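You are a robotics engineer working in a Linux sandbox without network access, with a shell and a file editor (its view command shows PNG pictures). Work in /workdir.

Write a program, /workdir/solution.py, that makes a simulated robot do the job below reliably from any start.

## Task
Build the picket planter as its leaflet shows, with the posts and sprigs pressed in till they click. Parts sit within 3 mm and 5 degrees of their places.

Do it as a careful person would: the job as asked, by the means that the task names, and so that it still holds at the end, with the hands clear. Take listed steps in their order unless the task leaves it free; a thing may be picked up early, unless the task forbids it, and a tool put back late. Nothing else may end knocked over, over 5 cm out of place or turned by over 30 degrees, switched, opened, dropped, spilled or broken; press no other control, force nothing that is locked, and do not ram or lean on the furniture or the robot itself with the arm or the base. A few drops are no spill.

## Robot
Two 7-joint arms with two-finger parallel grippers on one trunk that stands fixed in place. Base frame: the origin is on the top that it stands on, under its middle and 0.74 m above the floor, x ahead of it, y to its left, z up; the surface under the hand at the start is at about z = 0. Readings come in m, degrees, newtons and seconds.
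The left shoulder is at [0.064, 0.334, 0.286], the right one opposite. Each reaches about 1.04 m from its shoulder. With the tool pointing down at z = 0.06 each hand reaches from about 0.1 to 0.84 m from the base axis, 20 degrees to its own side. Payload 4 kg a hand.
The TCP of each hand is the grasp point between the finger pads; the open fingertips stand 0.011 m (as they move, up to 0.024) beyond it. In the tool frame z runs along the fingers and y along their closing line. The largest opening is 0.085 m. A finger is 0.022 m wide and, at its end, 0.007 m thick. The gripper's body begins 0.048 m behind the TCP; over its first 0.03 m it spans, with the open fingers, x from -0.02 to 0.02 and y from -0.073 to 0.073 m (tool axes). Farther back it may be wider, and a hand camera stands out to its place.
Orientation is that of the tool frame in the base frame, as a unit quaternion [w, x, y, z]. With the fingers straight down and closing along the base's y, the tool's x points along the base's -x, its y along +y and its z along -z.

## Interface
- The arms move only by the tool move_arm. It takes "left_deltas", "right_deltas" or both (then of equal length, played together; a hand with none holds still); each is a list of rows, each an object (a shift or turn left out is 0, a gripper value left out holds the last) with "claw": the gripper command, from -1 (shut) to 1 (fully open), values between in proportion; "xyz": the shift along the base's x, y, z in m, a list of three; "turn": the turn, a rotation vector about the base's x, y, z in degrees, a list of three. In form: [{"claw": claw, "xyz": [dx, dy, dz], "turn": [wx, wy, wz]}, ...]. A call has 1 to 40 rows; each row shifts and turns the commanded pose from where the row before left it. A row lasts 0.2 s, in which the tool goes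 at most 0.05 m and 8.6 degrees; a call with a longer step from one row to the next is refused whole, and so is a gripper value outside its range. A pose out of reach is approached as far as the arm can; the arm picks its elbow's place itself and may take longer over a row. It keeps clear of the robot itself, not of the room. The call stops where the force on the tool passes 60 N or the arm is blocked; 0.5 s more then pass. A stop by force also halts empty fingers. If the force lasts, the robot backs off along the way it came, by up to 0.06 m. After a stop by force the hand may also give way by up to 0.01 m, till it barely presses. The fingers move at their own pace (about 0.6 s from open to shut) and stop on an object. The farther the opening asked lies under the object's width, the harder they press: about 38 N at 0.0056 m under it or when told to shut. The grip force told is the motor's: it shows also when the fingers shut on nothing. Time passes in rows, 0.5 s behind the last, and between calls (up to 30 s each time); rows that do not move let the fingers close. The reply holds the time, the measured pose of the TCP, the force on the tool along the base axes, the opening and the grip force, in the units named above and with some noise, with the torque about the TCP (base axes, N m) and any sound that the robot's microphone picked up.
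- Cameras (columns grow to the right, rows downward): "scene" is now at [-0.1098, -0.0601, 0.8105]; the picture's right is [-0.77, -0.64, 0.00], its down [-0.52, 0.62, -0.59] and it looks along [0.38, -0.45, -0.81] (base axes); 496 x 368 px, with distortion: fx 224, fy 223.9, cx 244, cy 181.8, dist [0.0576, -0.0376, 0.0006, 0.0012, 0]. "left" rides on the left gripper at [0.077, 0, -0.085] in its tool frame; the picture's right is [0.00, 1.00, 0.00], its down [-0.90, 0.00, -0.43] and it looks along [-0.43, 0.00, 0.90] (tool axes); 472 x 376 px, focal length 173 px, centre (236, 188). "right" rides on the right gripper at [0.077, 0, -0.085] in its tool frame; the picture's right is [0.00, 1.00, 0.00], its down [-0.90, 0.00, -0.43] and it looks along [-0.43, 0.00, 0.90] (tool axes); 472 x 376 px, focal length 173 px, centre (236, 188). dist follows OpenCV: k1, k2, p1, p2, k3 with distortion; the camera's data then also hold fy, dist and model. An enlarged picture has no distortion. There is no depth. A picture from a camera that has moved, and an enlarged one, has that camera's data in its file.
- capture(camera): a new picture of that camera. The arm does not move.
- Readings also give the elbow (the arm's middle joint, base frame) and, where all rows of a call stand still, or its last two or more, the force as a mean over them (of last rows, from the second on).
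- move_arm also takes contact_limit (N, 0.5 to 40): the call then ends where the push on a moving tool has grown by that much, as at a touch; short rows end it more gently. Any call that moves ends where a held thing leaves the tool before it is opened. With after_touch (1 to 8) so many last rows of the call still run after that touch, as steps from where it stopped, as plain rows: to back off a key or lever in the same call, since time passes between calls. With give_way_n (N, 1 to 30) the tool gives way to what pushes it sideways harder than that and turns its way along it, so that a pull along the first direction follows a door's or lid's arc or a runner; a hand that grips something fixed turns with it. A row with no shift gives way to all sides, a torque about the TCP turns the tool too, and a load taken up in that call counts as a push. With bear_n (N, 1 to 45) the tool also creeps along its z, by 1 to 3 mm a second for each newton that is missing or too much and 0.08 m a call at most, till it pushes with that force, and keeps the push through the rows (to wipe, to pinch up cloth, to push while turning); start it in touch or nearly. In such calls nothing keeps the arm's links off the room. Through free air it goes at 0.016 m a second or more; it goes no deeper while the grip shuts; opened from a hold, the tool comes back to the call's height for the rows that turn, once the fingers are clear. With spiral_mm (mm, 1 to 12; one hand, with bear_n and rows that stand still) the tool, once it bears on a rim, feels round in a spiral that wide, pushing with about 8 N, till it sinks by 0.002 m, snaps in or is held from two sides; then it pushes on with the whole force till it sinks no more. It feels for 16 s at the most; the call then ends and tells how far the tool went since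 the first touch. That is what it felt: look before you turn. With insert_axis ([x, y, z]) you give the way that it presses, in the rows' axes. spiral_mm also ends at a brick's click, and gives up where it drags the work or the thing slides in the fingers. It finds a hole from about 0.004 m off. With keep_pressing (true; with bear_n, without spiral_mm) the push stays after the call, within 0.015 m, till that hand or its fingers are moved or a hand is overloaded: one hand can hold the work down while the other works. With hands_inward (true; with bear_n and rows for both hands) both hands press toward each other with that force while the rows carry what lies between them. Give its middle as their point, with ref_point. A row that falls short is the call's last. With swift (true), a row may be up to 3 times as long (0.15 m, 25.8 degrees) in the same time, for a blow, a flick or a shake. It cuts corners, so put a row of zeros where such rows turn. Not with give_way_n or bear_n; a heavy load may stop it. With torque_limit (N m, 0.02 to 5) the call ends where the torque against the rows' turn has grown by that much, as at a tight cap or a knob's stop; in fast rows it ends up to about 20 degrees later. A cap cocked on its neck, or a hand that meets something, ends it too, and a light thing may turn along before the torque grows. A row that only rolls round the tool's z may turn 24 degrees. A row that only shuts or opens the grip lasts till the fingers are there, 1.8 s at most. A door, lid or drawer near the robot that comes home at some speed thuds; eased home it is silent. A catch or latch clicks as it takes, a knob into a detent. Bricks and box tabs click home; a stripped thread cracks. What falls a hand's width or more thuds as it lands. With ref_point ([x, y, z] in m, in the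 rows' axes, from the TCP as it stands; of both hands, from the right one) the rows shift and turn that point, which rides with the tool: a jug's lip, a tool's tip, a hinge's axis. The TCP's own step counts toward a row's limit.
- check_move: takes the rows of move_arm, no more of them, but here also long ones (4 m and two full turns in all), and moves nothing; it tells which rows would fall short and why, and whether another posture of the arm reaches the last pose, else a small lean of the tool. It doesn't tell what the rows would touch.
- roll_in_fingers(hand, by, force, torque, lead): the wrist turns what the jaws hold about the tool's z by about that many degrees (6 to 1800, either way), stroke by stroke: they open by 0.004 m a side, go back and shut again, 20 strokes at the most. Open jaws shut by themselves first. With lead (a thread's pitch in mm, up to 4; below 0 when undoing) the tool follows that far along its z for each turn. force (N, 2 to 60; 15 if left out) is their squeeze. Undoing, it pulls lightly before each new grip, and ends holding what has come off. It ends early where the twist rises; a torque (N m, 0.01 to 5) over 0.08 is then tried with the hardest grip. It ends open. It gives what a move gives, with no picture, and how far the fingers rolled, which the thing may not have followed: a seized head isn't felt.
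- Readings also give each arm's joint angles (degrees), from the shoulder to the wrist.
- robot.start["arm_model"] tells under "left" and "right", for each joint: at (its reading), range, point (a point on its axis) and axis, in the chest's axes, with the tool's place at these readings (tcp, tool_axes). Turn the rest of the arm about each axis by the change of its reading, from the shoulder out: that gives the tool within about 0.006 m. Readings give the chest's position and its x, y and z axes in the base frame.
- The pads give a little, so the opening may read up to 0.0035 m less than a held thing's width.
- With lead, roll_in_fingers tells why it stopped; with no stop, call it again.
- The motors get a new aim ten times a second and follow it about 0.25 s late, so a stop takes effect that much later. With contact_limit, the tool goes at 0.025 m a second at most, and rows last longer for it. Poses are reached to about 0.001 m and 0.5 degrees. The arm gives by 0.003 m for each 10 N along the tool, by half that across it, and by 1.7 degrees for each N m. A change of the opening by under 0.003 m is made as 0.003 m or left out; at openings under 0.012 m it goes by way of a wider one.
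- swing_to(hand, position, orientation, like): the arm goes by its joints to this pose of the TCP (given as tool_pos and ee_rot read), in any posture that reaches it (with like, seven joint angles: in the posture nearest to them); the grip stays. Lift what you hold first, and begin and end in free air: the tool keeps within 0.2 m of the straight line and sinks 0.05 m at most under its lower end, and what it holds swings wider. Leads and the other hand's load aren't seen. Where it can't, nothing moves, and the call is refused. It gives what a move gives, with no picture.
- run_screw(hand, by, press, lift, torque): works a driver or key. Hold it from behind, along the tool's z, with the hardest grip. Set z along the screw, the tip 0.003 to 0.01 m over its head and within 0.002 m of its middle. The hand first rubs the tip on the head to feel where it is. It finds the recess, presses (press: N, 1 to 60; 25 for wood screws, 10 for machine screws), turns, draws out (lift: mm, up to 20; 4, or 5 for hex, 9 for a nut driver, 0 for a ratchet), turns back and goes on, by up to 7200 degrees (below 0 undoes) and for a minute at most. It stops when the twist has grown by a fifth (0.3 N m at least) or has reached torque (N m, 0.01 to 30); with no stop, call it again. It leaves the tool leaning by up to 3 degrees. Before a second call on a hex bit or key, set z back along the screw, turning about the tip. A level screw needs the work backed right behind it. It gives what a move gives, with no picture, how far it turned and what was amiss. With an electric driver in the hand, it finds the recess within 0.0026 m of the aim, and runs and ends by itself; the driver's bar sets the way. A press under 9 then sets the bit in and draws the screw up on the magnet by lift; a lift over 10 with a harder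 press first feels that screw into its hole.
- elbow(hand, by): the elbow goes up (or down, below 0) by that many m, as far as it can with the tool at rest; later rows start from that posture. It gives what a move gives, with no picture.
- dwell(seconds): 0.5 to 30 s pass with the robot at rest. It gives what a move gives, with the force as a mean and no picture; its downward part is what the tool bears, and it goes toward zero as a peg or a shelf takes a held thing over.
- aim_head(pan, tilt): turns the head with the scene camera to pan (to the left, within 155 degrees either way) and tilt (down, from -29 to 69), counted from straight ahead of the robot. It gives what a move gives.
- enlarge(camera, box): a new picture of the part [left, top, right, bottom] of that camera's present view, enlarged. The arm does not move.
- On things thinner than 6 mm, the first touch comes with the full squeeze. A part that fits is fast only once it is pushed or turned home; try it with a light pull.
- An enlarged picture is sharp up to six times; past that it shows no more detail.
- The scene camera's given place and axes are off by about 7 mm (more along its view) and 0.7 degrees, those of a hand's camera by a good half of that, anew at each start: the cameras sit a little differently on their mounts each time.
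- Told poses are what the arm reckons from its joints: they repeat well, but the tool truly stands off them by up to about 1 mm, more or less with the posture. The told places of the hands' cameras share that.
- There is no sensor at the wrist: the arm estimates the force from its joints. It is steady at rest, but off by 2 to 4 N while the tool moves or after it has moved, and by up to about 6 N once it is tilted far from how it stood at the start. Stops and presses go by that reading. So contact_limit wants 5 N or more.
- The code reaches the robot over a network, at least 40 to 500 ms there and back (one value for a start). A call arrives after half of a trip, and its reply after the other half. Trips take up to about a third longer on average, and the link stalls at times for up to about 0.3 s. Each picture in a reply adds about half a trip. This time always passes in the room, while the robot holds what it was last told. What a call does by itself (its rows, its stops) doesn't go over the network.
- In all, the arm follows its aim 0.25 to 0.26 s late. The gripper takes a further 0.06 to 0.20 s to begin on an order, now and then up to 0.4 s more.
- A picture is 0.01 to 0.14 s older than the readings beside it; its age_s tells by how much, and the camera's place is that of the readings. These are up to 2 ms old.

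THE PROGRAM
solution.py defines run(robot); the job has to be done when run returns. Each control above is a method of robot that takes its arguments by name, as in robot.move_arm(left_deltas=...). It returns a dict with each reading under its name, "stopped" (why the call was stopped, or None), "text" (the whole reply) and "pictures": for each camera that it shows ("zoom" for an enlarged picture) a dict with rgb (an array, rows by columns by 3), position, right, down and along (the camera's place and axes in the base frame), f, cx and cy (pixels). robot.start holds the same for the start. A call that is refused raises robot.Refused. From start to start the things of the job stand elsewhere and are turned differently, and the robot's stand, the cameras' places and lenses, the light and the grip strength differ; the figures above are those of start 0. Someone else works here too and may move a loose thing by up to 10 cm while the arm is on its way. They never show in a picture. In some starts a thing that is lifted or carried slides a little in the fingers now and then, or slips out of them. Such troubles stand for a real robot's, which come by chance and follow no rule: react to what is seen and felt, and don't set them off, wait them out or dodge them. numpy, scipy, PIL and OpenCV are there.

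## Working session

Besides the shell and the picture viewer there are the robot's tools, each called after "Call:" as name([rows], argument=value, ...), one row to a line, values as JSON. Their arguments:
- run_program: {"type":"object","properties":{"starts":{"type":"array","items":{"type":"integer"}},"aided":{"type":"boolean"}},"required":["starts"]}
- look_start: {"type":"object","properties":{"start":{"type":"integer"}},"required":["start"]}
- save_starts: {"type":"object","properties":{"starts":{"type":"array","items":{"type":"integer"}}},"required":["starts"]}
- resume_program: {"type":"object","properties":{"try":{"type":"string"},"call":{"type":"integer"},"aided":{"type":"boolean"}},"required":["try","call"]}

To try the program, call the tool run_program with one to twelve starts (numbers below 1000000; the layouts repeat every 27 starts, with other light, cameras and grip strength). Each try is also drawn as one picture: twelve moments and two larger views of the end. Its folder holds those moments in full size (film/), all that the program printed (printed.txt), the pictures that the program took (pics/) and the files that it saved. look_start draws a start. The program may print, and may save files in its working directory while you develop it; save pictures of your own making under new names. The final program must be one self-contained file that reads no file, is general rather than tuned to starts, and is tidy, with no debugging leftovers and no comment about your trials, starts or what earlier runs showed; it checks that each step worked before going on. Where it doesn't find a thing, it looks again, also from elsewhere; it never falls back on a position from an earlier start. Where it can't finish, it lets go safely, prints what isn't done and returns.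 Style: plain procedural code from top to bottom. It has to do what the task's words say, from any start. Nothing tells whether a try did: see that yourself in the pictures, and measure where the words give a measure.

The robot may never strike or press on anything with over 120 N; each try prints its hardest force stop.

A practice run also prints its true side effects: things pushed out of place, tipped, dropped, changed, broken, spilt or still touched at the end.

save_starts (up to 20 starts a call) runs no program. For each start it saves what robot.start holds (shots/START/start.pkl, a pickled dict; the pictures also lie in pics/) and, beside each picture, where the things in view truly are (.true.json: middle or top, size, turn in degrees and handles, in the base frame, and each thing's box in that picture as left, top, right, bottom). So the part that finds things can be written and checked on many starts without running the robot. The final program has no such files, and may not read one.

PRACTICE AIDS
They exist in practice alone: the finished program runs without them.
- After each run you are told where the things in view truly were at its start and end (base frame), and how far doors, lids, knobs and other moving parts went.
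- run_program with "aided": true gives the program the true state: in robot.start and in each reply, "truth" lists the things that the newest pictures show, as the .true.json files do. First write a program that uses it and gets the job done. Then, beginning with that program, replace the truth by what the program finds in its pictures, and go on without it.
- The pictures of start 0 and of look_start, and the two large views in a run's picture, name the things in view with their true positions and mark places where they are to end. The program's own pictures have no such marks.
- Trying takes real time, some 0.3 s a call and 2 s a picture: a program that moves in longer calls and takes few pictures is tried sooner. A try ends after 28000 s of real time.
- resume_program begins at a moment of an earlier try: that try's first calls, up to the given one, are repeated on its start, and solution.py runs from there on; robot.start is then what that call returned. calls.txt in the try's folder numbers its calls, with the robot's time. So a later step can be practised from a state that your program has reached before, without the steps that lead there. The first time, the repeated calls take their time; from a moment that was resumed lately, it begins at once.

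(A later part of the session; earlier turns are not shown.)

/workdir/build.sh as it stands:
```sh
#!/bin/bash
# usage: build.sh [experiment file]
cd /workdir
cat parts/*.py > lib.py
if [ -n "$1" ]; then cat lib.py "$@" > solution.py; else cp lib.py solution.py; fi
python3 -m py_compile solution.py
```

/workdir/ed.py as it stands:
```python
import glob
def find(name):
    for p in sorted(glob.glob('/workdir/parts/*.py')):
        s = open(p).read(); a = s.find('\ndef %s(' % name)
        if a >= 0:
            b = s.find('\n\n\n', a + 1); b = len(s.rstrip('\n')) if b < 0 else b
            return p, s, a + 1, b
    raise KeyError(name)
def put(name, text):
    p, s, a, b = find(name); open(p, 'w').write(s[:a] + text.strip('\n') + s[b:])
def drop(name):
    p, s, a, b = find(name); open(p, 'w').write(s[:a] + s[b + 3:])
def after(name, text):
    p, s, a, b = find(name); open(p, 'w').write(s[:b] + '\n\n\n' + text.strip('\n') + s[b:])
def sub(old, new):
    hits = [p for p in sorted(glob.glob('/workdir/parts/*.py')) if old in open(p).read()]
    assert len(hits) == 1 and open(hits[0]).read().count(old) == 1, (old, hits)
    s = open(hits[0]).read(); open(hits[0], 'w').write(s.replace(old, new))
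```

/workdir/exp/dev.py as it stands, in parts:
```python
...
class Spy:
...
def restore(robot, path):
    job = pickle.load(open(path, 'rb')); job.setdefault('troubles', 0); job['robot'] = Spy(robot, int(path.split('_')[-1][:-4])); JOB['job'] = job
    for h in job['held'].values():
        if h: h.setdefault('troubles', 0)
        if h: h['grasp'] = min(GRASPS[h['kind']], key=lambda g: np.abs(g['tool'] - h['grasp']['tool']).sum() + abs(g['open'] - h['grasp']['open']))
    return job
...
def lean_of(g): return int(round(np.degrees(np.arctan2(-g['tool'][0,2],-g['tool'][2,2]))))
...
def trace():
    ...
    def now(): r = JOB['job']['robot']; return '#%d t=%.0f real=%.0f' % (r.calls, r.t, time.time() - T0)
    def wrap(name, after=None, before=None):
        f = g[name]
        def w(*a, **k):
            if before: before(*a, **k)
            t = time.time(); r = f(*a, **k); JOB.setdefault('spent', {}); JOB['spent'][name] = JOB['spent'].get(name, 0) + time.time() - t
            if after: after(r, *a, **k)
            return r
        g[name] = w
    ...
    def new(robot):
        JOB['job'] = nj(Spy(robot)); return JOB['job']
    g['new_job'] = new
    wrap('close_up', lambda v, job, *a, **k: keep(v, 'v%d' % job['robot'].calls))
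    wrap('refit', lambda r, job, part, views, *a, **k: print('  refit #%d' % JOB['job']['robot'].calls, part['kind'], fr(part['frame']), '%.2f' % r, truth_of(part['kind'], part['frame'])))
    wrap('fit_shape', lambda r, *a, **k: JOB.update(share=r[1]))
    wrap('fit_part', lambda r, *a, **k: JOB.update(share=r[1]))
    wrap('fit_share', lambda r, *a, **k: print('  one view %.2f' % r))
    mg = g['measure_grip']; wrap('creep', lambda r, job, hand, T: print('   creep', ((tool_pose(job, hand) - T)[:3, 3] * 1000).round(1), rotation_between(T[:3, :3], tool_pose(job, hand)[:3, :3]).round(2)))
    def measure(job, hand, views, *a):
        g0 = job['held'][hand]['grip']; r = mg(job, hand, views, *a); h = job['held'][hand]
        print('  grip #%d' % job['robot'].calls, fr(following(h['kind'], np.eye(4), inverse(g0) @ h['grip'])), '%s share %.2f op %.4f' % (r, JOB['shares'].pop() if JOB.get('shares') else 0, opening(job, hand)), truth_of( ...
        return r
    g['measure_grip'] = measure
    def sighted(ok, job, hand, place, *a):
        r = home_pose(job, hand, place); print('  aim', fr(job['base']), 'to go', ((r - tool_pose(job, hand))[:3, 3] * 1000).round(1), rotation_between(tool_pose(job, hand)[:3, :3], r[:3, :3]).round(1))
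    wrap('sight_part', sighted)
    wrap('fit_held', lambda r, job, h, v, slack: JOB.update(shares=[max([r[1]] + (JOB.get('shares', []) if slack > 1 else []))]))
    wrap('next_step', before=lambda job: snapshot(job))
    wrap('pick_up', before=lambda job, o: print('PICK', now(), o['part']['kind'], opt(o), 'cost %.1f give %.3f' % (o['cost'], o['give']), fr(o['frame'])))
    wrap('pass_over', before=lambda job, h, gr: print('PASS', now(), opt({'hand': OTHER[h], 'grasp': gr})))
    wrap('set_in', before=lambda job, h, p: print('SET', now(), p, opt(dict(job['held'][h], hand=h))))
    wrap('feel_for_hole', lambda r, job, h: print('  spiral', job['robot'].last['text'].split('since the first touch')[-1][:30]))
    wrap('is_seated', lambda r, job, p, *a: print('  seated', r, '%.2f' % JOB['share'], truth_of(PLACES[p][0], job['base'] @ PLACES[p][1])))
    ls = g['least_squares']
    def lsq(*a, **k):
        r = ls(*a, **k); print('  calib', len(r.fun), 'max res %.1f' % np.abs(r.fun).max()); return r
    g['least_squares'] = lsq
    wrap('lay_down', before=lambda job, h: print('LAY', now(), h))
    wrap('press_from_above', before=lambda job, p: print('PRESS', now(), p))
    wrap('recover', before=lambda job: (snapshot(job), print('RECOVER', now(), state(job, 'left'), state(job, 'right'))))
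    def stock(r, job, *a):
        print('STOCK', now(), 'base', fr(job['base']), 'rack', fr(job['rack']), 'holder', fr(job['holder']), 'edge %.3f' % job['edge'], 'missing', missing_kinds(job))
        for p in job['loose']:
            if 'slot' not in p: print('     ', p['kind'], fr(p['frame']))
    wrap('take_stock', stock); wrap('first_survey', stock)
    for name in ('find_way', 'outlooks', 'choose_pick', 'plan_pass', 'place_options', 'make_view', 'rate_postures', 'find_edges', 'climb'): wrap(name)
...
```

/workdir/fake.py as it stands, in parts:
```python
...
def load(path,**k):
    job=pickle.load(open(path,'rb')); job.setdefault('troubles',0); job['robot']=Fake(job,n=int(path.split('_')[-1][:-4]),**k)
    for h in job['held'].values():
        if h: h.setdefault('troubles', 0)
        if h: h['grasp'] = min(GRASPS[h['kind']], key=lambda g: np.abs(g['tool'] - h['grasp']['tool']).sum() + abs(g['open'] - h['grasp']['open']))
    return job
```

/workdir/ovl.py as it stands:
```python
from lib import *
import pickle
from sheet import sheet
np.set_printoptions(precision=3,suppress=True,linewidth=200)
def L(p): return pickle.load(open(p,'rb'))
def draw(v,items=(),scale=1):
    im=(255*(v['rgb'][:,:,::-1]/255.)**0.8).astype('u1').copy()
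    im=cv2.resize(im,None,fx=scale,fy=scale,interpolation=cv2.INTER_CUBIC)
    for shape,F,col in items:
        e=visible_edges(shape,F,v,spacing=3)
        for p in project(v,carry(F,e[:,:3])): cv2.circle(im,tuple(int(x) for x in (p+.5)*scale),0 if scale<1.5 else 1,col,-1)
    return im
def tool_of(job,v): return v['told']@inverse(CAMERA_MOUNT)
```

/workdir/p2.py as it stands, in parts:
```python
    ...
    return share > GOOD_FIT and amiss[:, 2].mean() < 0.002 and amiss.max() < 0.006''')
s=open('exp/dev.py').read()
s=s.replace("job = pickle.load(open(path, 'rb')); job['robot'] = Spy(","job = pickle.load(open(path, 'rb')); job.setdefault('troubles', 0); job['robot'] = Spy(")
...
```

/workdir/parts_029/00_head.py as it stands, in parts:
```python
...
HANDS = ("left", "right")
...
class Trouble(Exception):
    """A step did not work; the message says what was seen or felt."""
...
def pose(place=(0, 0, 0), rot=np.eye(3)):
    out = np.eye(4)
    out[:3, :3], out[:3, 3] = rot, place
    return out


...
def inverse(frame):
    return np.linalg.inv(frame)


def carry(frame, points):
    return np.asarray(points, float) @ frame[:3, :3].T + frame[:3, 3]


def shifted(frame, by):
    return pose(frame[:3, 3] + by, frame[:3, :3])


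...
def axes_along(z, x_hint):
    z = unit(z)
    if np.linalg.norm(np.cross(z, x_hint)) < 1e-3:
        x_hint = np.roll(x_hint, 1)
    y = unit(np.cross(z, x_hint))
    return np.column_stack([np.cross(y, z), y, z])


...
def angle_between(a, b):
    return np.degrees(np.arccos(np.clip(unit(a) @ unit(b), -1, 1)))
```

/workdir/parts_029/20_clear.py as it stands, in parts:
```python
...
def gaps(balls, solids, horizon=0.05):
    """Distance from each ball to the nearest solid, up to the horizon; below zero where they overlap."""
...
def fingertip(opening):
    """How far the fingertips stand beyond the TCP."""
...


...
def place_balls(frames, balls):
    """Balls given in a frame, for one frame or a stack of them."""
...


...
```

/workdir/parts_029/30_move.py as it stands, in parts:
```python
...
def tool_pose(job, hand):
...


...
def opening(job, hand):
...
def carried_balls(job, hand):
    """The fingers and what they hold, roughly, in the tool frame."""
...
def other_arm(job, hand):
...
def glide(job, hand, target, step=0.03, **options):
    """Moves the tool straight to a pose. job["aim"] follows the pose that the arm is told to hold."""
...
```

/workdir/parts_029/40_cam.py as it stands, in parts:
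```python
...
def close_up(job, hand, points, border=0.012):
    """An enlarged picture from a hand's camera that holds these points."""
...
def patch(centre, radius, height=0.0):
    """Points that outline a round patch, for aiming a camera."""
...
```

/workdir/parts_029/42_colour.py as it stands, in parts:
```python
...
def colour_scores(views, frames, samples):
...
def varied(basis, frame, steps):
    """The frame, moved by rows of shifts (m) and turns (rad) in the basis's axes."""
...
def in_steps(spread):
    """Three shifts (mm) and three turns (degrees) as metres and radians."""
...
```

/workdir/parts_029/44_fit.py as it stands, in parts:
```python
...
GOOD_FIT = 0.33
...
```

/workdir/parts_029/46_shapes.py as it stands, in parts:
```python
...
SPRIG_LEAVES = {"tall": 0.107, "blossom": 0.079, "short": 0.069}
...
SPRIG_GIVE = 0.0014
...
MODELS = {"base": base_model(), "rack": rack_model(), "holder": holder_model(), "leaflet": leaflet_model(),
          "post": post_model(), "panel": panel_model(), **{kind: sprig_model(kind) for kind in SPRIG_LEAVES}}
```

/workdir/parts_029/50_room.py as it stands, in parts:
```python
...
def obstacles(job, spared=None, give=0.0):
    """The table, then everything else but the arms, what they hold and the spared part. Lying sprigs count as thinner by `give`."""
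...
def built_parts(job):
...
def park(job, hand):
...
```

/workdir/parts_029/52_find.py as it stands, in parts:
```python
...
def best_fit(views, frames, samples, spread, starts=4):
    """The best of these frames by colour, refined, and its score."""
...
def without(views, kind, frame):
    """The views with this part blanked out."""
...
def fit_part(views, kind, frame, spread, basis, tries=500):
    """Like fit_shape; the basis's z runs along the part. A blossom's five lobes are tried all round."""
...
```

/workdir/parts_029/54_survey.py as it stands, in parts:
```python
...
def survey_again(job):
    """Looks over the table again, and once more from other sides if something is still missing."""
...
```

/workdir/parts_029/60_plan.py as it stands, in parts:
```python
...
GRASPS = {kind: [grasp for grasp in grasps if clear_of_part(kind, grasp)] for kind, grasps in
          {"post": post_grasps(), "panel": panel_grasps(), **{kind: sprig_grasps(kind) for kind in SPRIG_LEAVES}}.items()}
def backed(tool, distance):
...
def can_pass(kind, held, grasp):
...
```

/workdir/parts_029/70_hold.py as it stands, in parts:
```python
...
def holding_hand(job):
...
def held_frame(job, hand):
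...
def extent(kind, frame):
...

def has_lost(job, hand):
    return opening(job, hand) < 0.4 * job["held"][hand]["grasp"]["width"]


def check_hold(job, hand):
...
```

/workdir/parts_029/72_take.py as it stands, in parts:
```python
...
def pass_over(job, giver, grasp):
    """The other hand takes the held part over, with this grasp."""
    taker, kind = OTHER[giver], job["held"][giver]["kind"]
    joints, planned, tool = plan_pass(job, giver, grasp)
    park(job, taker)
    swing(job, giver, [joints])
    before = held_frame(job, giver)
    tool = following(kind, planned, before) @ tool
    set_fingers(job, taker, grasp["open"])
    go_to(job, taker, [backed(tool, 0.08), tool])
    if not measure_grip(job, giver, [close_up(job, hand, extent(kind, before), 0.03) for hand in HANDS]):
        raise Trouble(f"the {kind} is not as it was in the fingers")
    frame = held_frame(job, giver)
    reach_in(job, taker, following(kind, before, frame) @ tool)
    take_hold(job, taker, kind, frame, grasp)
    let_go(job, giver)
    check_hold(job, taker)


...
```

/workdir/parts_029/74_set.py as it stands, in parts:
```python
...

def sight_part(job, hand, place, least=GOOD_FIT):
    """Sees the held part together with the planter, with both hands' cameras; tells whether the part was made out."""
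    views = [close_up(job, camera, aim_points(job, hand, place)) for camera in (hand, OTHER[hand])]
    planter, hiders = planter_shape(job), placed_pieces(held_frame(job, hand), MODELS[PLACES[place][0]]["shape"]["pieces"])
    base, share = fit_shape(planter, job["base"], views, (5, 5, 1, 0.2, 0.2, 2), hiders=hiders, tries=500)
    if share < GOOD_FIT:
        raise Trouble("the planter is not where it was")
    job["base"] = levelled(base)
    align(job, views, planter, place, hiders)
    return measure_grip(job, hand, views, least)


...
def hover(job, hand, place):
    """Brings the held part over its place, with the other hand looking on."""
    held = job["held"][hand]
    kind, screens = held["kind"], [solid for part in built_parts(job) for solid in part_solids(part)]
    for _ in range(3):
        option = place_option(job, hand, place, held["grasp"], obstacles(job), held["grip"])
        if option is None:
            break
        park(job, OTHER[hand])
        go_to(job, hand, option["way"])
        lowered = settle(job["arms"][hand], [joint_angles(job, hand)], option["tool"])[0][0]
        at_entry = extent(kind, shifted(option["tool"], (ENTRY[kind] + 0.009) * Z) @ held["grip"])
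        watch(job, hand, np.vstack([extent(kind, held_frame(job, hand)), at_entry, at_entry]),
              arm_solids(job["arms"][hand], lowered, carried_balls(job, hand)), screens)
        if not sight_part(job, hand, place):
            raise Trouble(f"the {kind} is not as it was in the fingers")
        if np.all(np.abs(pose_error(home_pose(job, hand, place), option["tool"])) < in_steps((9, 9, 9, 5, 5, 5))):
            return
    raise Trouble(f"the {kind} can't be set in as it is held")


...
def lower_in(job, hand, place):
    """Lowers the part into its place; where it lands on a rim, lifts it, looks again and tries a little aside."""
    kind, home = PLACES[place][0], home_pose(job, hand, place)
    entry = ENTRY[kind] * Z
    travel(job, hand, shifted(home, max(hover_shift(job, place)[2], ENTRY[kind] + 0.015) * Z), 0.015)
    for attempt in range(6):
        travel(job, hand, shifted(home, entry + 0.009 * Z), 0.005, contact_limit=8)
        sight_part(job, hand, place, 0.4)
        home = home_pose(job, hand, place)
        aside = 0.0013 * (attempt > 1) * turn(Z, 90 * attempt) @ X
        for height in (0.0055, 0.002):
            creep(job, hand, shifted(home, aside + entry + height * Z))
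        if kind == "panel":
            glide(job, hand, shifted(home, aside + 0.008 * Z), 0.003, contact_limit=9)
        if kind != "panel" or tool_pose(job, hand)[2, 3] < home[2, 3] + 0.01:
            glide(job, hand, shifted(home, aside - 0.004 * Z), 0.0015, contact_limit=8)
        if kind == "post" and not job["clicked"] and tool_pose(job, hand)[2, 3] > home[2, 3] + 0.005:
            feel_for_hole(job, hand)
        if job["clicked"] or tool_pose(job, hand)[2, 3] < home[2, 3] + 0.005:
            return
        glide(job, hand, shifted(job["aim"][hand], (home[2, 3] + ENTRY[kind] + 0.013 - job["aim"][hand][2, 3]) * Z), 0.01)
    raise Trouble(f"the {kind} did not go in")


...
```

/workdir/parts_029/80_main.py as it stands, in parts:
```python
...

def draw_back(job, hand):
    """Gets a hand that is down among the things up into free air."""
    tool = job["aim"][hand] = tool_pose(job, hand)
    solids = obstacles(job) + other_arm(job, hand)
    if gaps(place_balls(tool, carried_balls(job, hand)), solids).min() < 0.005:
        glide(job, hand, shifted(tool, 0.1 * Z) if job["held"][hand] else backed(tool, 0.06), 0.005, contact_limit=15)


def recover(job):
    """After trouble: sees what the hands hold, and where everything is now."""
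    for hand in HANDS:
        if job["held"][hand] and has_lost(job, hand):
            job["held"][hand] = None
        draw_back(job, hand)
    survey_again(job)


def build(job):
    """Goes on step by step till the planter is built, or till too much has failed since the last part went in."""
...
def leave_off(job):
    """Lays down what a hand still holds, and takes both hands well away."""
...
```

```bash
cd /workdir && python3 - <<'E'
from ed import *
put('has_lost', '''
def has_lost(job, hand):
    return opening(job, hand) < 0.002
''')
put('fit_held', '''
def pinch_frame(job, hand):
    return tool_pose(job, hand) @ pose((fingertip(job["held"][hand]["grasp"]["width"]) - 0.01) * Z)


def fit_held(job, hand, views, slack):
    """Fits the held part to the views. Mostly it can slide, and turn about the closing line. A sprig is a little squashed."""
    kind, fingers, frame = job["held"][hand]["kind"], pinch_frame(job, hand), held_frame(job, hand)
    pinch = carry(inverse(frame), fingers[:3, 3])
    basis = pose(carry(frame, pinch * [kind == "panel", 0, 1]), axes_along(frame[:3, 2], np.cross(fingers[:3, 1], frame[:3, 2])))
    across, squash = basis[:3, 1] @ frame[:3, :3], (kind in SPRIG_LEAVES) * SPRIG_GIVE / (opening(job, hand) + SPRIG_GIVE)
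    frame, share = fit_part(views, kind, frame @ pose(rot=np.eye(3) - squash * np.outer(across, across)),
                            slack * np.array([4, 3, 4, 3, 5, 3]), basis, int(600 * slack ** 2))
    frame = pose(frame[:3, 3], axes_along(frame[:3, 2], frame[:3, 0]))
    return frame, share * (colour_scores(views, frame, MODELS[kind]["samples"]) > 0.3)
''')
put('measure_grip', '''
def measure_grip(job, hand, views, wary=False):
    """Works out from the views how the part sits in the fingers now; tells whether they show it well enough for that.

    Among other parts, whose edges can mislead, it is `wary`: it takes only small and clear corrections."""
    check_hold(job, hand)
    frame, share = fit_held(job, hand, views, 1)
    if share < 0.6 and not wary:
        far_frame, far_share = fit_held(job, hand, views, 3.5)
        if far_share > share + 0.1:
            frame, share = far_frame, far_share
    if share < (0.4 if wary else GOOD_FIT):
        return False
    job["held"][hand]["grip"] = inverse(tool_pose(job, hand)) @ frame
    return True


def seek_in_fingers(job, hand):
    """Looks all round the fingers for a part that has swung round in them. It can't be set in from such a hold."""
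    held, fingers, before = job["held"][hand], pinch_frame(job, hand), held_frame(job, hand)
    views = [close_up(job, camera, patch(fingers[:3, 3], 0.16, 0.16)) for camera in HANDS]
    for part in built_parts(job) + job["loose"]:
        views = without(views, part["kind"], part["frame"])
    model = MODELS[held["kind"]]
    steps = job["rng"].uniform(-1, 1, (20000, 6)) * in_steps((20, 2, 20, 20, 150, 20))
    frame, _ = best_fit(views, varied(fingers, before, steps), model.get("lying", model["samples"]), (5, 5, 5, 4, 4, 4))
    held["grip"] = inverse(tool_pose(job, hand)) @ frame
    if not measure_grip(job, hand, [close_up(job, camera, extent(held["kind"], frame), 0.03) for camera in HANDS]):
        held["grip"] = inverse(tool_pose(job, hand)) @ before
    elif angle_between(frame[:3, 2], before[:3, 2]) > 20:
        held["grasp"] = dict(held["grasp"], tool=inverse(held["grip"]), final=False)
''')
sub('''for hand in HANDS]):
        raise Trouble(f"the {kind} is not as it was in the fingers")''','''for hand in HANDS]):
        seek_in_fingers(job, giver)
        raise Trouble(f"the {kind} is not as it was in the fingers")''')
sub('''        if not sight_part(job, hand, place):
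''','''        if not sight_part(job, hand, place):
            seek_in_fingers(job, hand)
''')
sub('def sight_part(job, hand, place, least=GOOD_FIT):','def sight_part(job, hand, place, wary=False):')
sub('return measure_grip(job, hand, views, least)','return measure_grip(job, hand, views, wary)')
sub('sight_part(job, hand, place, 0.4)','sight_part(job, hand, place, wary=True)')
sub('for attempt in range(6):','for attempt in range(3 if kind in SPRIG_LEAVES else 6):')
put('draw_back', '''
def draw_back(job, hand):
    """Gets a hand that is down among the things into free air: straight up if it holds a part, else along its fingers."""
    tool = job["aim"][hand] = tool_pose(job, hand)
    balls = place_balls(tool, carried_balls(job, hand))
    if job["held"][hand]:
        if gaps(balls, obstacles(job)).min() < 0.04:
            glide(job, hand, shifted(tool, 0.1 * Z), 0.005, contact_limit=15)
    elif gaps(balls, obstacles(job) + other_arm(job, hand)).min() < 0.005:
        glide(job, hand, backed(tool, 0.06), 0.005, contact_limit=15)
''')
put('recover', '''
def recover(job):
    """After trouble: sees what the hands hold, and where everything is now."""
    for hand in HANDS:
        if job["held"][hand] and has_lost(job, hand):
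            job["held"][hand] = None
    for hand in sorted(HANDS, key=lambda hand: hand == holding_hand(job)):
        draw_back(job, hand)
    survey_again(job)
''')
s=open('exp/dev.py').read()
s=s.replace("def sighted(ok, job, hand, place, *a):","def sighted(ok, job, hand, place, *a, **k):")
s=s.replace("    wrap('lay_down',","    wrap('seek_in_fingers', before=lambda job, h: print('  SEEK'))\n    wrap('lay_down',")
open('exp/dev.py','w').write(s)
E
grep -n "def gaps" -A22 parts/20_clear.py; grep -n "def find_way" -B30 -A45 parts/20_clear.py; grep -c REFUSED <(sed -n '1,142p' runs/029_start45/printed.txt); grep -n "915" runs/029_start45/calls.txt; ls exp; cat exp/e27.py
```

```text
33:def gaps(balls, solids, horizon=0.05):
34-    """Distance from each ball to the nearest solid, up to the horizon; below zero where they overlap."""
35-    flat = balls.reshape(-1, 4)
36-    nearest = np.full(len(flat), horizon)
37-    if len(solids) and len(flat):
38-        frames, halves, radii = (np.array(values) for values in zip(*solids))
39-        reach = np.linalg.norm(halves, axis=1) + radii + horizon
40-        i, k = np.nonzero(cdist(flat[:, :3], frames[:, :3, 3]) < reach + flat[:, 3:])
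41-        beyond = np.abs(np.einsum("ni,nij->nj", flat[i, :3] - frames[k, :3, 3], frames[k, :3, :3])) - halves[k]
42-        outside = np.maximum(beyond, 0)
43-        inside = np.minimum(np.maximum(np.maximum(beyond[:, 0], beyond[:, 1]), beyond[:, 2]), 0)
44-        np.minimum.at(nearest, i, np.sqrt(np.einsum("ni,ni->n", outside, outside)) + inside - radii[k] - flat[i, 3])
45-    return nearest.reshape(balls.shape[:-1])
46-
47-
48-def ball_row(start, end, radius, count):
49-    return np.column_stack([np.linspace(start, end, count), np.full(count, radius)])
50-
51-
52-def fingertip(opening):
53-    """How far the fingertips stand beyond the TCP."""
54-    return 0.0245 - 0.0135 * (opening / FULL_OPENING) ** 2.3
55-
89-                      for a, b, share, r in LINK_BALLS], 1)
90-    return np.concatenate([links, place_balls(tool, np.vstack([WRIST_BALLS, tool_balls]))], 1)
91-
92-
93-def column(arm):
94-    x, y, z = arm["points"][0, 0], arm["points"][0, 1], arm["points"][1, 2]
95-    return [rod((x, y, 0), (x, y, z - 0.07), 0.05), rod((x, y, z - 0.03), (x, y, z), 0.068)]
96-
97-
98-def arm_gaps(arm, joints, tool_balls, solids):
99-    """For each posture, the arm's least distance to the solids and to itself."""
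100-    balls = arm_balls(arm, joints, tool_balls)
101-    upper, hand = balls[:, :UPPER_ARM - 1], balls[:, len(LINK_BALLS):]
102-    own = np.linalg.norm(upper[:, :, None, :3] - hand[:, None, :, :3], axis=-1) - upper[:, :, None, 3] - hand[:, None, :, 3]
103-    return np.min([gaps(balls, solids).min(1), gaps(balls[:, UPPER_ARM:], column(arm)).min(1), own.min((1, 2))], 0)
104-
105-
106-def arm_solids(arm, joints, tool_balls):
107-    """An arm at rest, as an obstacle."""
108-    balls = arm_balls(arm, np.array([joints]), tool_balls)[0]
109-    links = [rod(balls[0, :3], balls[UPPER_ARM, :3], 0.06), rod(balls[UPPER_ARM, :3], balls[len(LINK_BALLS) - 1, :3], 0.054)]
110-    rest = np.vstack([balls[UPPER_ARM], balls[len(LINK_BALLS) - 1:]])
111-    return column(arm) + links + [box(pose(b[:3]), (0, 0, 0), b[3]) for b in rest]
112-
113-
114-def joint_line(start, end, spacing=0.025):
115-    count = int(np.radians(np.abs(end - start)) @ JOINT_LEVERS / spacing) + 2
116-    return np.linspace(start, end, count)
117-
118-
119:def find_way(arm, start, goal, tool_balls, solids, rng, wanted):
120-    """Postures that lead from start to goal in clear, straight joint moves; None if no way is found."""
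121-    ends = np.array([start, goal])
122-    end_gaps = np.minimum(arm_gaps(arm, ends, tool_balls, solids) - 0.003, wanted)
123-    lowest_elbow = min(0.5, elbow_heights(arm, ends).min() - 0.03)
124-
125-    def passable(joints):
126-        away = np.radians(np.abs(joints[:, None] - ends)) @ JOINT_LEVERS
127-        least = np.minimum(end_gaps + 0.06 * away, wanted).min(1)
128-        return (arm_gaps(arm, joints, tool_balls, solids) >= least) & (elbow_heights(arm, joints) > lowest_elbow)
129-
130-    def free(a, b):
131-        line = joint_line(a, b)
132-        return passable(line[2::5]).all() and passable(line).all() if len(line) > 12 else passable(line).all()
133-
134-    def reach_out(tree, target):
135-        nodes = np.array([node for node, _ in tree])
136-        near = int(np.argmin(np.abs(nodes - target) @ JOINT_LEVERS))
137-        line = joint_line(nodes[near], target)[:70]
138-        blocked = np.flatnonzero(~passable(line))
139-        last = len(line) - 1 if len(blocked) == 0 else blocked[0] - 2
140-        if last < 1:
141-            return False
142-        tree.append((line[last], near))
143-        return np.allclose(line[last], target)
144-
145-    def branch(tree):
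146-        way, index = [], len(tree) - 1
147-        while index is not None:
148-            way.append(tree[index][0])
149-            index = tree[index][1]
150-        return way
151-
152-    if free(start, goal):
153-        return [goal]
154-    trees = [[(start, None)], [(goal, None)]]
155-    for attempt in range(700):
156-        grown, other = trees[attempt % 2], trees[1 - attempt % 2]
157-        spread = 12 + 0.15 * attempt
158-        target = start + rng.uniform(0, 1, 7) * (goal - start) + rng.normal(0, spread, 7)
159-        size = len(grown)
160-        reach_out(grown, np.clip(target, arm["low"] + 8, arm["high"] - 8))
161-        if len(grown) == size:
162-            continue
163-        while True:
164-            size = len(other)
1
base.py
dev.py
e1.py
e10.py
e11.py
e12.py
e13.py
e2.py
e25.py
e3.py
e30.py
e4.py
e5.py
e6.py
e7.py
e8.py
e9.py
patch.pycat: exp/e27.py: No such file or directory
```

```bash
cd /workdir && sed -n '380,387p' runs/029_start45/calls.txt; cat > exp/e31.py <<'E'


def run(robot):
    trace()
    job = restore(robot, '/workdir/runs/029_start45/job_385.pkl')
    g = globals(); op = g['open_places']
    def few(job):
        if len(job['built']) >= 12: raise SystemError
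        return op(job)
    g['open_places'] = few
    try: build(job)
    except SystemError: pass
    leave_off(job); print('END', job['built'])
E
./build.sh exp/dev.py exp/e31.py
```

```text
380 906.2 s move_arm
381 909.3 s move_arm
382 911.4 s move_arm
383 913.0 s move_arm
384 914.7 s move_arm
385 918.0 s swing_to
386 919.0 s swing_to
387 923.2 s swing_to
```

Call:
resume_program(try="029_start45", call=384, aided=true)

```text
start 45: the program ran to its end; ended at 1076 s after 59 calls; force stops 0; side effects: none; picture: runs/030_start45/film.png
truly, at the start (base frame, m): planter base middle [0.245, -0.365, 0.026], turned -90.0 degrees; fence panel middle [0.307, -0.161, 0.053], turned -87.0 degrees; fence panel middle [0.357, -0.159, 0.053], turned -87.0 degrees; fence panel middle [0.407, -0.156, 0.053], turned -87.0 degrees; fence panel middle [0.457, -0.153, 0.053], turned -87.0 degrees; corner post middle [0.249, -0.102, 0.058], turned -87.0 degrees; corner post middle [0.251, -0.144, 0.058], turned -87.0 degrees; corner post middle [0.253, -0.186, 0.058], turned -87.0 degrees; corner post middle [0.256, -0.228, 0.058], turned -87.0 degrees; tall mandarin sprig middle [0.454, -0.41, 0.017], turned -102.0 degrees; blossom sprig middle [0.207, -0.663, 0.018], turned 90.0 degrees; blossom sprig middle [0.085, -0.523, 0.027], turned -138.0 degrees; short mandarin sprig middle [0.447, -0.517, 0.025], turned -143.0 degrees; short mandarin sprig middle [0.23, -0.595, 0.086], turned 90.0 degrees; short mandarin sprig middle [0.398, -0.663, 0.025], turned 62.0 degrees; short mandarin sprig middle [0.31, -0.642, 0.029], turned 30.0 degrees
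truly, at the end (base frame, m): planter base middle [0.245, -0.364, 0.026], turned -90.0 degrees; fence panel middle [0.244, -0.293, 0.068], turned 0.0 degrees; fence panel middle [0.317, -0.365, 0.068], turned 90.0 degrees; fence panel middle [0.245, -0.437, 0.068], turned 180.0 degrees; fence panel middle [0.172, -0.363, 0.068], turned -90.0 degrees; corner post middle [0.316, -0.437, 0.057], turned 180.0 degrees; corner post middle [0.317, -0.293, 0.057], turned 179.0 degrees; corner post middle [0.173, -0.292, 0.057], turned 180.0 degrees; corner post middle [0.172, -0.436, 0.057], turned -90.0 degrees; tall mandarin sprig middle [0.245, -0.364, 0.13], turned -8.0 degrees; blossom sprig middle [0.244, -0.418, 0.113], turned -7.0 degrees; blossom sprig middle [0.245, -0.31, 0.113], turned 52.0 degrees; short mandarin sprig middle [0.447, -0.517, 0.025], turned -143.0 degrees; short mandarin sprig middle [0.198, -0.337, 0.11], turned 135.0 degrees; short mandarin sprig middle [0.398, -0.663, 0.025], turned 62.0 degrees; short mandarin sprig middle [0.31, -0.642, 0.029], turned 30.0 degrees
SET #385 t=0 real=1 10 Lt-24/43
  grip #395 [-2.3  4.6  0.3] [0.  1.1 1.4] True share 0.55 op 0.0204 err [-1.1  0.8  0.7] tilt 1/2
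  aim [ 245.7 -364.2    0. ] [89.7  0.   0. ] to go [   0.2   19.  -100.1] [-0.6  1.7  0. ]
  grip #399 [ 2.2 -4.9 -0.7] [ 0.  -0.8 -1.7] True share 0.51 op 0.0273 err [1.  0.5 0.5] tilt 2/2
  aim [ 245.9 -364.1    0. ] [89.6  0.   0. ] to go [ -0.2  -0.1 -29.1] [ 0.3 -1.8  0. ]
   creep [-0.2 -0.1  0.2] [-0.09 -0.21 -0.07]
   creep [-0.4  0.   0.5] [0.21 0.18 0.04]
   #402 move_arm t=969 stopped=stopped in row 18 (left hand): touch 
   #407 move_arm t=974 stopped=- snap
PICK #410 t=978 real=152 short Rt-12/45 cost 0.9 give 0.000 [ 230.5 -596.4    7. ] [0. 0. 0.]
  refit #417 short [ 230.7 -595.     8.7] [0.  0.  0.1] 0.86 err [ 0.8 -0.1  2.2] tilt 0/0
  one view 0.86
SET #422 t=1013 real=191 11 Rt-12/45
  grip #429 [ 1.3 -0.3 -1.2] [-0.  -0.5  0. ] True share 0.64 op 0.0228 err [ 0.7 -0.5  1.2] tilt 0/0
  aim [ 245.6 -363.8    0. ] [89.8  0.   0. ] to go [ 15.8  -9.8 -98.7] [-0.2  0.4  0. ]
  grip #433 [ 0. -0.  0.] [0. 0. 0.] False share 0.37 op 0.0228 err [0.6 0.  1. ] tilt 0/0
  aim [ 245.4 -364.3    0. ] [89.9  0.   0. ] to go [  0.1  -0.3 -29.5] [-0.  0. -0.]
   creep [0.1 0.4 0.5] [ 0.03 -0.    0.  ]
   creep [ 0.1  0.6 -0.9] [ 0.03 -0.    0.  ]
   #436 move_arm t=1059 stopped=stopped in row 18 (right hand): touch snap
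END [0, 1, 2, 3, 4, 5, 6, 7, 8, 9, 10, 11]
```

```bash
cd /workdir && sed -n '393,397p' runs/029_start45/calls.txt; cat > exp/e31.py <<'E'


def run(robot):
    trace()
    job = restore(robot, '/workdir/runs/029_start45/job_397.pkl')
    g = globals(); op = g['open_places']
    def few(job):
        if len(job['built']) >= 11: raise SystemError
        return op(job)
    g['open_places'] = few
    seek_in_fingers(job, 'left'); print(job['held']['left']['grasp']['final'])
    recover(job)
    try: build(job)
    except SystemError: pass
    leave_off(job); print('END', job['built'])
E
./build.sh exp/dev.py exp/e31.py
```

```text
393 940.1 s swing_to
394 940.3 s enlarge
395 940.7 s enlarge
396 952.8 s swing_to
397 955.3 s swing_to
```

Call:
resume_program(try="029_start45", call=395, aided=true)

```text
start 45: the program ran to its end; ended at 1128 s after 64 calls; force stops 0; side effects: none; picture: runs/031_start45/film.png
truly, at the start (base frame, m): planter base middle [0.245, -0.365, 0.026], turned -90.0 degrees; fence panel middle [0.307, -0.161, 0.053], turned -87.0 degrees; fence panel middle [0.357, -0.159, 0.053], turned -87.0 degrees; fence panel middle [0.407, -0.156, 0.053], turned -87.0 degrees; fence panel middle [0.457, -0.153, 0.053], turned -87.0 degrees; corner post middle [0.249, -0.102, 0.058], turned -87.0 degrees; corner post middle [0.251, -0.144, 0.058], turned -87.0 degrees; corner post middle [0.253, -0.186, 0.058], turned -87.0 degrees; corner post middle [0.256, -0.228, 0.058], turned -87.0 degrees; tall mandarin sprig middle [0.454, -0.41, 0.017], turned -102.0 degrees; blossom sprig middle [0.207, -0.663, 0.018], turned 90.0 degrees; blossom sprig middle [0.085, -0.523, 0.027], turned -138.0 degrees; short mandarin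 sprig middle [0.447, -0.517, 0.025], turned -143.0 degrees; short mandarin sprig middle [0.23, -0.595, 0.086], turned 90.0 degrees; short mandarin sprig middle [0.398, -0.663, 0.025], turned 62.0 degrees; short mandarin sprig middle [0.31, -0.642, 0.029], turned 30.0 degrees
truly, at the end (base frame, m): planter base middle [0.245, -0.364, 0.026], turned -90.0 degrees; fence panel middle [0.244, -0.293, 0.068], turned 0.0 degrees; fence panel middle [0.317, -0.365, 0.068], turned 90.0 degrees; fence panel middle [0.245, -0.437, 0.068], turned 180.0 degrees; fence panel middle [0.172, -0.363, 0.068], turned -90.0 degrees; corner post middle [0.316, -0.437, 0.057], turned 180.0 degrees; corner post middle [0.317, -0.293, 0.057], turned 179.0 degrees; corner post middle [0.173, -0.292, 0.057], turned 180.0 degrees; corner post middle [0.172, -0.436, 0.057], turned -90.0 degrees; tall mandarin sprig middle [0.245, -0.364, 0.13], turned -8.0 degrees; blossom sprig middle [0.244, -0.418, 0.113], turned -8.0 degrees; blossom sprig middle [0.245, -0.31, 0.113], turned 52.0 degrees; short mandarin sprig middle [0.447, -0.517, 0.025], turned -143.0 degrees; short mandarin sprig middle [0.23, -0.595, 0.086], turned 90.0 degrees; short mandarin sprig middle [0.398, -0.663, 0.025], turned 62.0 degrees; short mandarin sprig middle [0.31, -0.642, 0.029], turned 30.0 degrees
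  SEEK
  grip #401 [-4.9 -2.7  2.9] [-0.1  6.5 -0.7] True share 0.57 op 0.0123 err [-0.7  0.3  1.4] tilt 1/2
True
RECOVER #401 t=0 real=7 left [0.2414, -0.4332, 0.3037] op 0.0123 gf 31 F [-0.2, -1.0, -2.4] M [-0.05, -0.07, 0.0] right [0.0337, -0.4474, 0.2841] op 0.0228 gf 0 F [0.5, -0.1, -0.3] M [-0.04, 0.13, -0.14]
   #403 swing_to REFUSED it found no way there; nothing moved [ 82.  62.  47.   2. 145. -93.   1.] [ 70.  28.  53.  28. 126. -28.  -1.]
STOCK #424 t=1010 real=158 base [ 245.4 -365.1    0. ] [89.7  0.   0. ] rack [ 359.2 -158.1    0. ] [3.8 0.  0. ] holder [ 265.7 -560.8    0. ] [0.2 0.  0. ] edge -0.734 missing []
      short [ 230.9 -595.9    7. ] [0. 0. 0.]
      short [ 327.2 -630.1   29.7] [ 156.    88.5 -179.8]
      short [ 274.9 -573.3   36.9] [109.3  84.5 172.4]
      short [ 500.  -577.    27.2] [ -48.4   87.8 -179.6]
SET #424 t=1010 real=159 10 Lt-24/43
   #430 swing_to REFUSED it found no way there; nothing moved [ 57.  43. -11.  59. -90.  11.  -9.] [  75.   55.  -16.   28. -150.  -68.   -4.]
   #431 swing_to REFUSED it found no way there; nothing moved [ 57.  43. -11.  59. -90.  11.  -9.] [  66.   49.  -14.   44. -120.  -29.   -6.]
  grip #443 [ 4.1  3.8 -0.1] [-0.  -1.   1.4] True share 0.58 op 0.0204 err [ 0.2  1.1 -0.4] tilt 2/2
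  aim [ 245.7 -363.8    0. ] [89.6  0.   0. ] to go [  1.   21.4 -99.9] [ 1.1  1.2 -0. ]
  grip #447 [ 2.6 -6.7  0.1] [ 0.  -0.8 -2.4] True share 0.61 op 0.0267 err [ 1.4  0.8 -0.9] tilt 2/2
  aim [ 245.8 -363.7    0. ] [89.7  0.   0. ] to go [  0.4   0.2 -29.7] [ 0.1 -2.4  0. ]
   creep [ 0.5 -0.5  1.3] [ 0.05  0.08 -0.03]
   creep [ 0.1  0.1 -0.3] [-0.36 -0.02  0.03]
   #452 move_arm t=1104 stopped=- snap
END [0, 1, 2, 3, 4, 5, 6, 7, 8, 9, 10]
```

```bash
cd /workdir && cat > exp/e31.py <<'E'


def run(robot):
    trace()
    job = restore(robot, '/workdir/runs/029_start45/job_397.pkl')
    g = globals(); op = g['open_places']
    def few(job):
        if len(job['built']) >= 11: raise SystemError
        return op(job)
    g['open_places'] = few
    nominal = dict(job['held']['left'])
    G = GRASPS['blossom']
    low = min((x for x in G if x['zone'] == 'low' and can_pass('blossom', nominal['grasp'], x)), key=lambda x: x['cost'])
    pass_over(job, 'left', low)
    odd = next(x for x in G if x['zone'] == 'top' and lean_of(x) == 48)
    pass_over(job, 'right', odd)
    park(job, 'right')
    job['held']['left'] = nominal
    try: build(job)
    except SystemError: pass
    leave_off(job); print('END', job['built'])
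E
./build.sh exp/dev.py exp/e31.py
```

```text
(no output)
```

Call:
resume_program(try="029_start45", call=395, aided=true)

```text
start 45: the program ran to its end; ended at 1398 s after 160 calls; force stops 0; side effects: none; picture: runs/032_start45/film.png
truly, at the start (base frame, m): planter base middle [0.245, -0.365, 0.026], turned -90.0 degrees; fence panel middle [0.307, -0.161, 0.053], turned -87.0 degrees; fence panel middle [0.357, -0.159, 0.053], turned -87.0 degrees; fence panel middle [0.407, -0.156, 0.053], turned -87.0 degrees; fence panel middle [0.457, -0.153, 0.053], turned -87.0 degrees; corner post middle [0.249, -0.102, 0.058], turned -87.0 degrees; corner post middle [0.251, -0.144, 0.058], turned -87.0 degrees; corner post middle [0.253, -0.186, 0.058], turned -87.0 degrees; corner post middle [0.256, -0.228, 0.058], turned -87.0 degrees; tall mandarin sprig middle [0.454, -0.41, 0.017], turned -102.0 degrees; blossom sprig middle [0.207, -0.663, 0.018], turned 90.0 degrees; blossom sprig middle [0.085, -0.523, 0.027], turned -138.0 degrees; short mandarin sprig middle [0.447, -0.517, 0.025], turned -143.0 degrees; short mandarin sprig middle [0.23, -0.595, 0.086], turned 90.0 degrees; short mandarin sprig middle [0.398, -0.663, 0.025], turned 62.0 degrees; short mandarin sprig middle [0.31, -0.642, 0.029], turned 30.0 degrees
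truly, at the end (base frame, m): planter base middle [0.245, -0.364, 0.026], turned -90.0 degrees; fence panel middle [0.244, -0.292, 0.068], turned 0.0 degrees; fence panel middle [0.317, -0.365, 0.068], turned 90.0 degrees; fence panel middle [0.244, -0.437, 0.068], turned 180.0 degrees; fence panel middle [0.172, -0.363, 0.068], turned -90.0 degrees; corner post middle [0.316, -0.437, 0.057], turned 180.0 degrees; corner post middle [0.317, -0.293, 0.057], turned 179.0 degrees; corner post middle [0.173, -0.292, 0.057], turned 180.0 degrees; corner post middle [0.172, -0.436, 0.057], turned -90.0 degrees; tall mandarin sprig middle [0.244, -0.364, 0.13], turned -8.0 degrees; blossom sprig middle [0.244, -0.418, 0.113], turned 34.0 degrees; blossom sprig middle [0.245, -0.31, 0.113], turned 52.0 degrees; short mandarin sprig middle [0.447, -0.517, 0.025], turned -143.0 degrees; short mandarin sprig middle [0.23, -0.595, 0.086], turned 90.0 degrees; short mandarin sprig middle [0.398, -0.663, 0.025], turned 62.0 degrees; short mandarin sprig middle [0.31, -0.642, 0.029], turned 30.0 degrees
12 base [ 245.3 -363.7    0. ] [89.9  0.   0. ] rack [ 357.8 -156.8    0. ] [3.7 0.  0. ] holder [ 265.8 -559.2    0. ] [0.3 0.  0. ] edge -0.734 missing []
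      short [ 231.  -594.4    7. ] [0. 0. 0.]
      short [ 500.3 -574.7   24.3] [-56.8  88.9 171.7]
      short [ 274.5 -571.3   38.4] [110.1  83.4 173. ]
      short [ 327.9 -629.1   28.1] [ 162.1   87.4 -173.4]
SET #462 t=1098 real=313 10 Lt-24/43
  grip #474 [-0. -0. -0.] [0. 0. 0.] False share 0.00 op 0.0204 err [ -9.1  78.9 -69.9] tilt 80/0
  aim [ 245.6 -363.8    0. ] [89.6  0.   0. ] to go [  -0.3   19.4 -100.6] [-0.   0.2  0. ]
  SEEK
  grip #478 [-10.2  -5.9  -7.1] [-0.6  5.1 -7.2] True share 0.40 op 0.0204 err [-24.4   2.8  -3.3] tilt 80/78
Trouble: the blossom is not as it was in the fingers.
RECOVER #478 t=1161 real=439 left [0.2416, -0.4336, 0.3045] op 0.0204 gf 27 F [-2.2, -0.3, -0.7] M [0.0, -0.22, 0.22] right [0.0967, -0.4939, 0.2402] op 0.0228 gf 0 F [-0.5, -0.5, 0.0] M [-0.14, 0.16, -0.16]
   #479 swing_to REFUSED it found no way there; nothing moved [  78.   58.  -22.   21. -147.  -79.   -7.] [ 52.  29. -15.  39. -98. -25.  -7.]
   #482 swing_to REFUSED it found no way there; nothing moved [ 51.  29. -16.  39. -98. -25.  -6.] [ 39.  15. -11.  48. -74.   3.  -7.]
STOCK #505 t=1221 real=542 base [ 245.8 -365.4    0. ] [89.8  0.   0. ] rack [ 358.6 -158.4    0. ] [3.8 0.  0. ] holder [ 265.5 -561.2    0. ] [0.1 0.  0. ] edge -0.734 missing []
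      short [ 230.6 -596.3    7. ] [0. 0. 0.]
      short [ 274.  -573.7   34.9] [109.2  85.  172. ]
      short [ 325.6 -631.6   26.6] [18.3 87.9 41.6]
      short [ 500.7 -576.    21.8] [133.1  81.8  -0.1]
PASS #505 t=1221 real=543 Rl-90/26
  grip #514 [-22.5  24.8  13.2] [1.5 8.8 9.6] True share 0.38 op 0.0204 err [ 3.7 13.3 -4.2] tilt 66/60
PASS #519 t=1282 real=644 Lt-24/43
  grip #527 [-4.4 15.  -7.6] [0.1 1.4 5.4] True share 0.59 op 0.0039 err [1.5 3.  0.2] tilt 49/49
SET #532 t=1312 real=701 10 Lt-24/43
  grip #541 [-4.3 -1.4 -1.9] [-0.   1.1 -0.4] True share 0.56 op 0.0213 err [1.3 1.  0.7] tilt 1/1
  aim [ 245.7 -363.8    0. ] [89.6  0.   0. ] to go [ -0.7  20.6 -98.1] [-0.2  1.4 -0. ]
  grip #545 [ 6.   2.1 -0.3] [-0.  -2.   0.6] True share 0.65 op 0.0279 err [2.7 1.  0.4] tilt 2/2
  aim [ 246.1 -363.7    0. ] [89.7  0.   0. ] to go [  0.9   0.1 -29. ] [ 0.1 -2.  -0. ]
   creep [-0.1 -0.4  0.3] [-0.1  -0.06 -0.05]
   creep [ 0.1 -0.1 -0.6] [ 0.06 -0.06 -0.03]
   #549 move_arm t=1375 stopped=- snap
END [0, 1, 2, 3, 4, 5, 6, 7, 8, 9, 10]
```

```bash
cd /workdir && head -22 runs/032_start45/printed.txt | cut -c1-200; ls runs/032_start45/*.pkl | tr '\n' ' '
```

```text
PASS #397 t=0 real=0 Rl-90/26
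  grip #407 [-1.9  3.5  1.1] [0.  0.6 0.6] True share 0.44 op 0.0207 err [0.1 1.3 1. ] tilt 64/63
PASS #412 t=976 real=66 Lt48/43
  grip #421 [ 0.7 -1.1  0.3] [ 0.  -0.3 -0.8] True share 0.64 op 0.0045 err [ 1.1  1.1 -0.4] tilt 89/89
SET #428 t=1013 real=134 10 Lt-24/43
   #429 swing_to REFUSED it found no way there; nothing moved [ 40.  33.  -5. 103. -92.  46.  13.] [  67.   50.  -13.   45. -135.  -42.    0.]
  grip #436 [-0. -0.  0.] [ 0.  0. -0.] False share 0.00 op 0.0213 err [-21.3  75.8 -57.2] tilt 72/0
  aim [ 245.8 -363.5    0. ] [89.6  0.   0. ] to go [ -0.1  19.5 -99.3] [ 0.1  0.1 -0. ]
  SEEK
  grip #440 [-0. -0.  0.] [0. 0. 0.] False share 0.24 op 0.0213 err [-32.7  19.3   0.3] tilt 72/75
Trouble: the blossom is not as it was in the fingers.
RECOVER #440 t=1032 real=198 left [0.2415, -0.4335, 0.3032] op 0.0213 gf 29 F [-0.7, 0.6, -3.7] M [-0.32, -0.3, 0.16] right [0.0963, -0.4942, 0.2398] op 0.0228 gf 0 F [-0.3, -2.5, -0.9] M [0.15, 0.04,
   #442 swing_to REFUSED it found no way there; nothing moved [  81.   63.  -21.    1. -148.  -92.    0.] [  63.   23.   -8.   14. -123.  -43.    0.]
STOCK #462 t=1098 real=312 base [ 245.3 -363.7    0. ] [89.9  0.   0. ] rack [ 357.8 -156.8    0. ] [3.7 0.  0. ] holder [ 265.8 -559.2    0. ] [0.3 0.  0. ] edge -0.734 missing []
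      short [ 231.  -594.4    7. ] [0. 0. 0.]
      short [ 500.3 -574.7   24.3] [-56.8  88.9 171.7]
      short [ 274.5 -571.3   38.4] [110.1  83.4 173. ]
      short [ 327.9 -629.1   28.1] [ 162.1   87.4 -173.4]
SET #462 t=1098 real=313 10 Lt-24/43
  grip #474 [-0. -0. -0.] [0. 0. 0.] False share 0.00 op 0.0204 err [ -9.1  78.9 -69.9] tilt 80/0
  aim [ 245.6 -363.8    0. ] [89.6  0.   0. ] to go [  -0.3   19.4 -100.6] [-0.   0.2  0. ]
  SEEK
runs/032_start45/job_428.pkl runs/032_start45/job_440.pkl runs/032_start45/job_462.pkl runs/032_start45/job_478.pkl runs/032_start45/job_505.pkl runs/032_start45/job_519.pkl runs/032_start45/job_532.pkl runs/032_start45/v406.pkl runs/032_start45/v407.pkl runs/032_start45/v420.pkl runs/032_start45/v421.pkl runs/032_start45/v435.pkl runs/032_start45/v436.pkl runs/032_start45/v437.pkl runs/032_start45/v438.pkl runs/032_start45/v439.pkl runs/032_start45/v440.pkl runs/032_start45/v452.pkl runs/032_start45/v454.pkl runs/032_start45/v456.pkl runs/032_start45/v458.pkl runs/032_start45/v460.pkl runs/032_start45/v462.pkl runs/032_start45/v473.pkl runs/032_start45/v474.pkl runs/032_start45/v475.pkl runs/032_start45/v476.pkl runs/032_start45/v477.pkl runs/032_start45/v478.pkl runs/032_start45/v494.pkl runs/032_start45/v496.pkl runs/032_start45/v498.pkl runs/032_start45/v500.pkl runs/032_start45/v503.pkl runs/032_start45/v505.pkl runs/032_start45/v513.pkl runs/032_start45/v514.pkl runs/032_start45/v526.pkl runs/032_start45/v527.pkl runs/032_start45/v540.pkl runs/032_start45/v541.pkl runs/032_start45/v544.pkl runs/032_start45/v545.pkl 
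```

```bash
cd /workdir && cat > t_seek.py <<'E'
from ovl import *
from fake import load
import lib,sys
ims=[]
for d,jn,n in (('032_start45',440,437),('032_start45',462,475),('029_start45',397,396),('029_start45',469,468),('029_start45',491,490)):
    job=load('runs/%s/job_%d.pkl'%(d,jn)); hand=holding_hand(job)
    ns=[n,n+1]+([n+2,n+3] if d[:3]=='032' else [n,n+1])
    V=[L('runs/%s/v%d.pkl'%(d,i)) for i in ns]
    if jn==462: job['readings']=L('runs/%s/job_478.pkl'%d)['readings']
    it=iter(V); lib.close_up=lambda *a:next(it)
    mg=lib.measure_grip; got={}
    def m(job,hand,views,*a):
        got['colour']=held_frame(job,hand); r=mg(job,hand,views,*a); got['ok']=r; return r
    lib.measure_grip=m
    lib.seek_in_fingers(job,hand); lib.measure_grip=mg
    t=min((t for t in V[0]['truth'] if 'blossom' in t['name']),key=lambda t:np.linalg.norm(t['centre']-tool_pose(job,hand)[:3,3]))
    print(d,jn,got['ok'],[( (carry(F,[0,0,.0825])-t['centre'])*1000).round(1) for F in (got['colour'],held_frame(job,hand))],t['tilt'],angle_between(held_frame(job,hand)[:3,2],Z).round(0))
    S=MODELS['blossom']['shape']
    ims.append(np.vstack([cv2.resize(draw(v,[(S,got['colour'],(0,0,255)),(S,held_frame(job,hand),(255,0,0))]),(472,376)) for v in V[:2]]))
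cv2.imwrite('tmp/a.png',np.hstack(ims[:4]))
E
python3 t_seek.py
```

```text
032_start45 440 False [array([-12.1,  14.7, -16.8]), array([-21.3,  75.8, -57.2])] 72 0.0
032_start45 462 False [array([-31.7,  12.5,  -4.7]), array([ -9.1,  78.9, -69.9])] 80 0.0
029_start45 397 True [array([-15.1,  -0.7,  -0.9]), array([-13. ,   0.7, -10.6])] 73 63.0
029_start45 469 False [array([ 9.8, 24.2,  0.6]), array([ 47.6, -19.1,  14.5])] 23 58.0
029_start45 491 True [array([-14.3,  20.4,  -5.6]), array([-2.4,  4.4, -0.6])] 39 38.0
```

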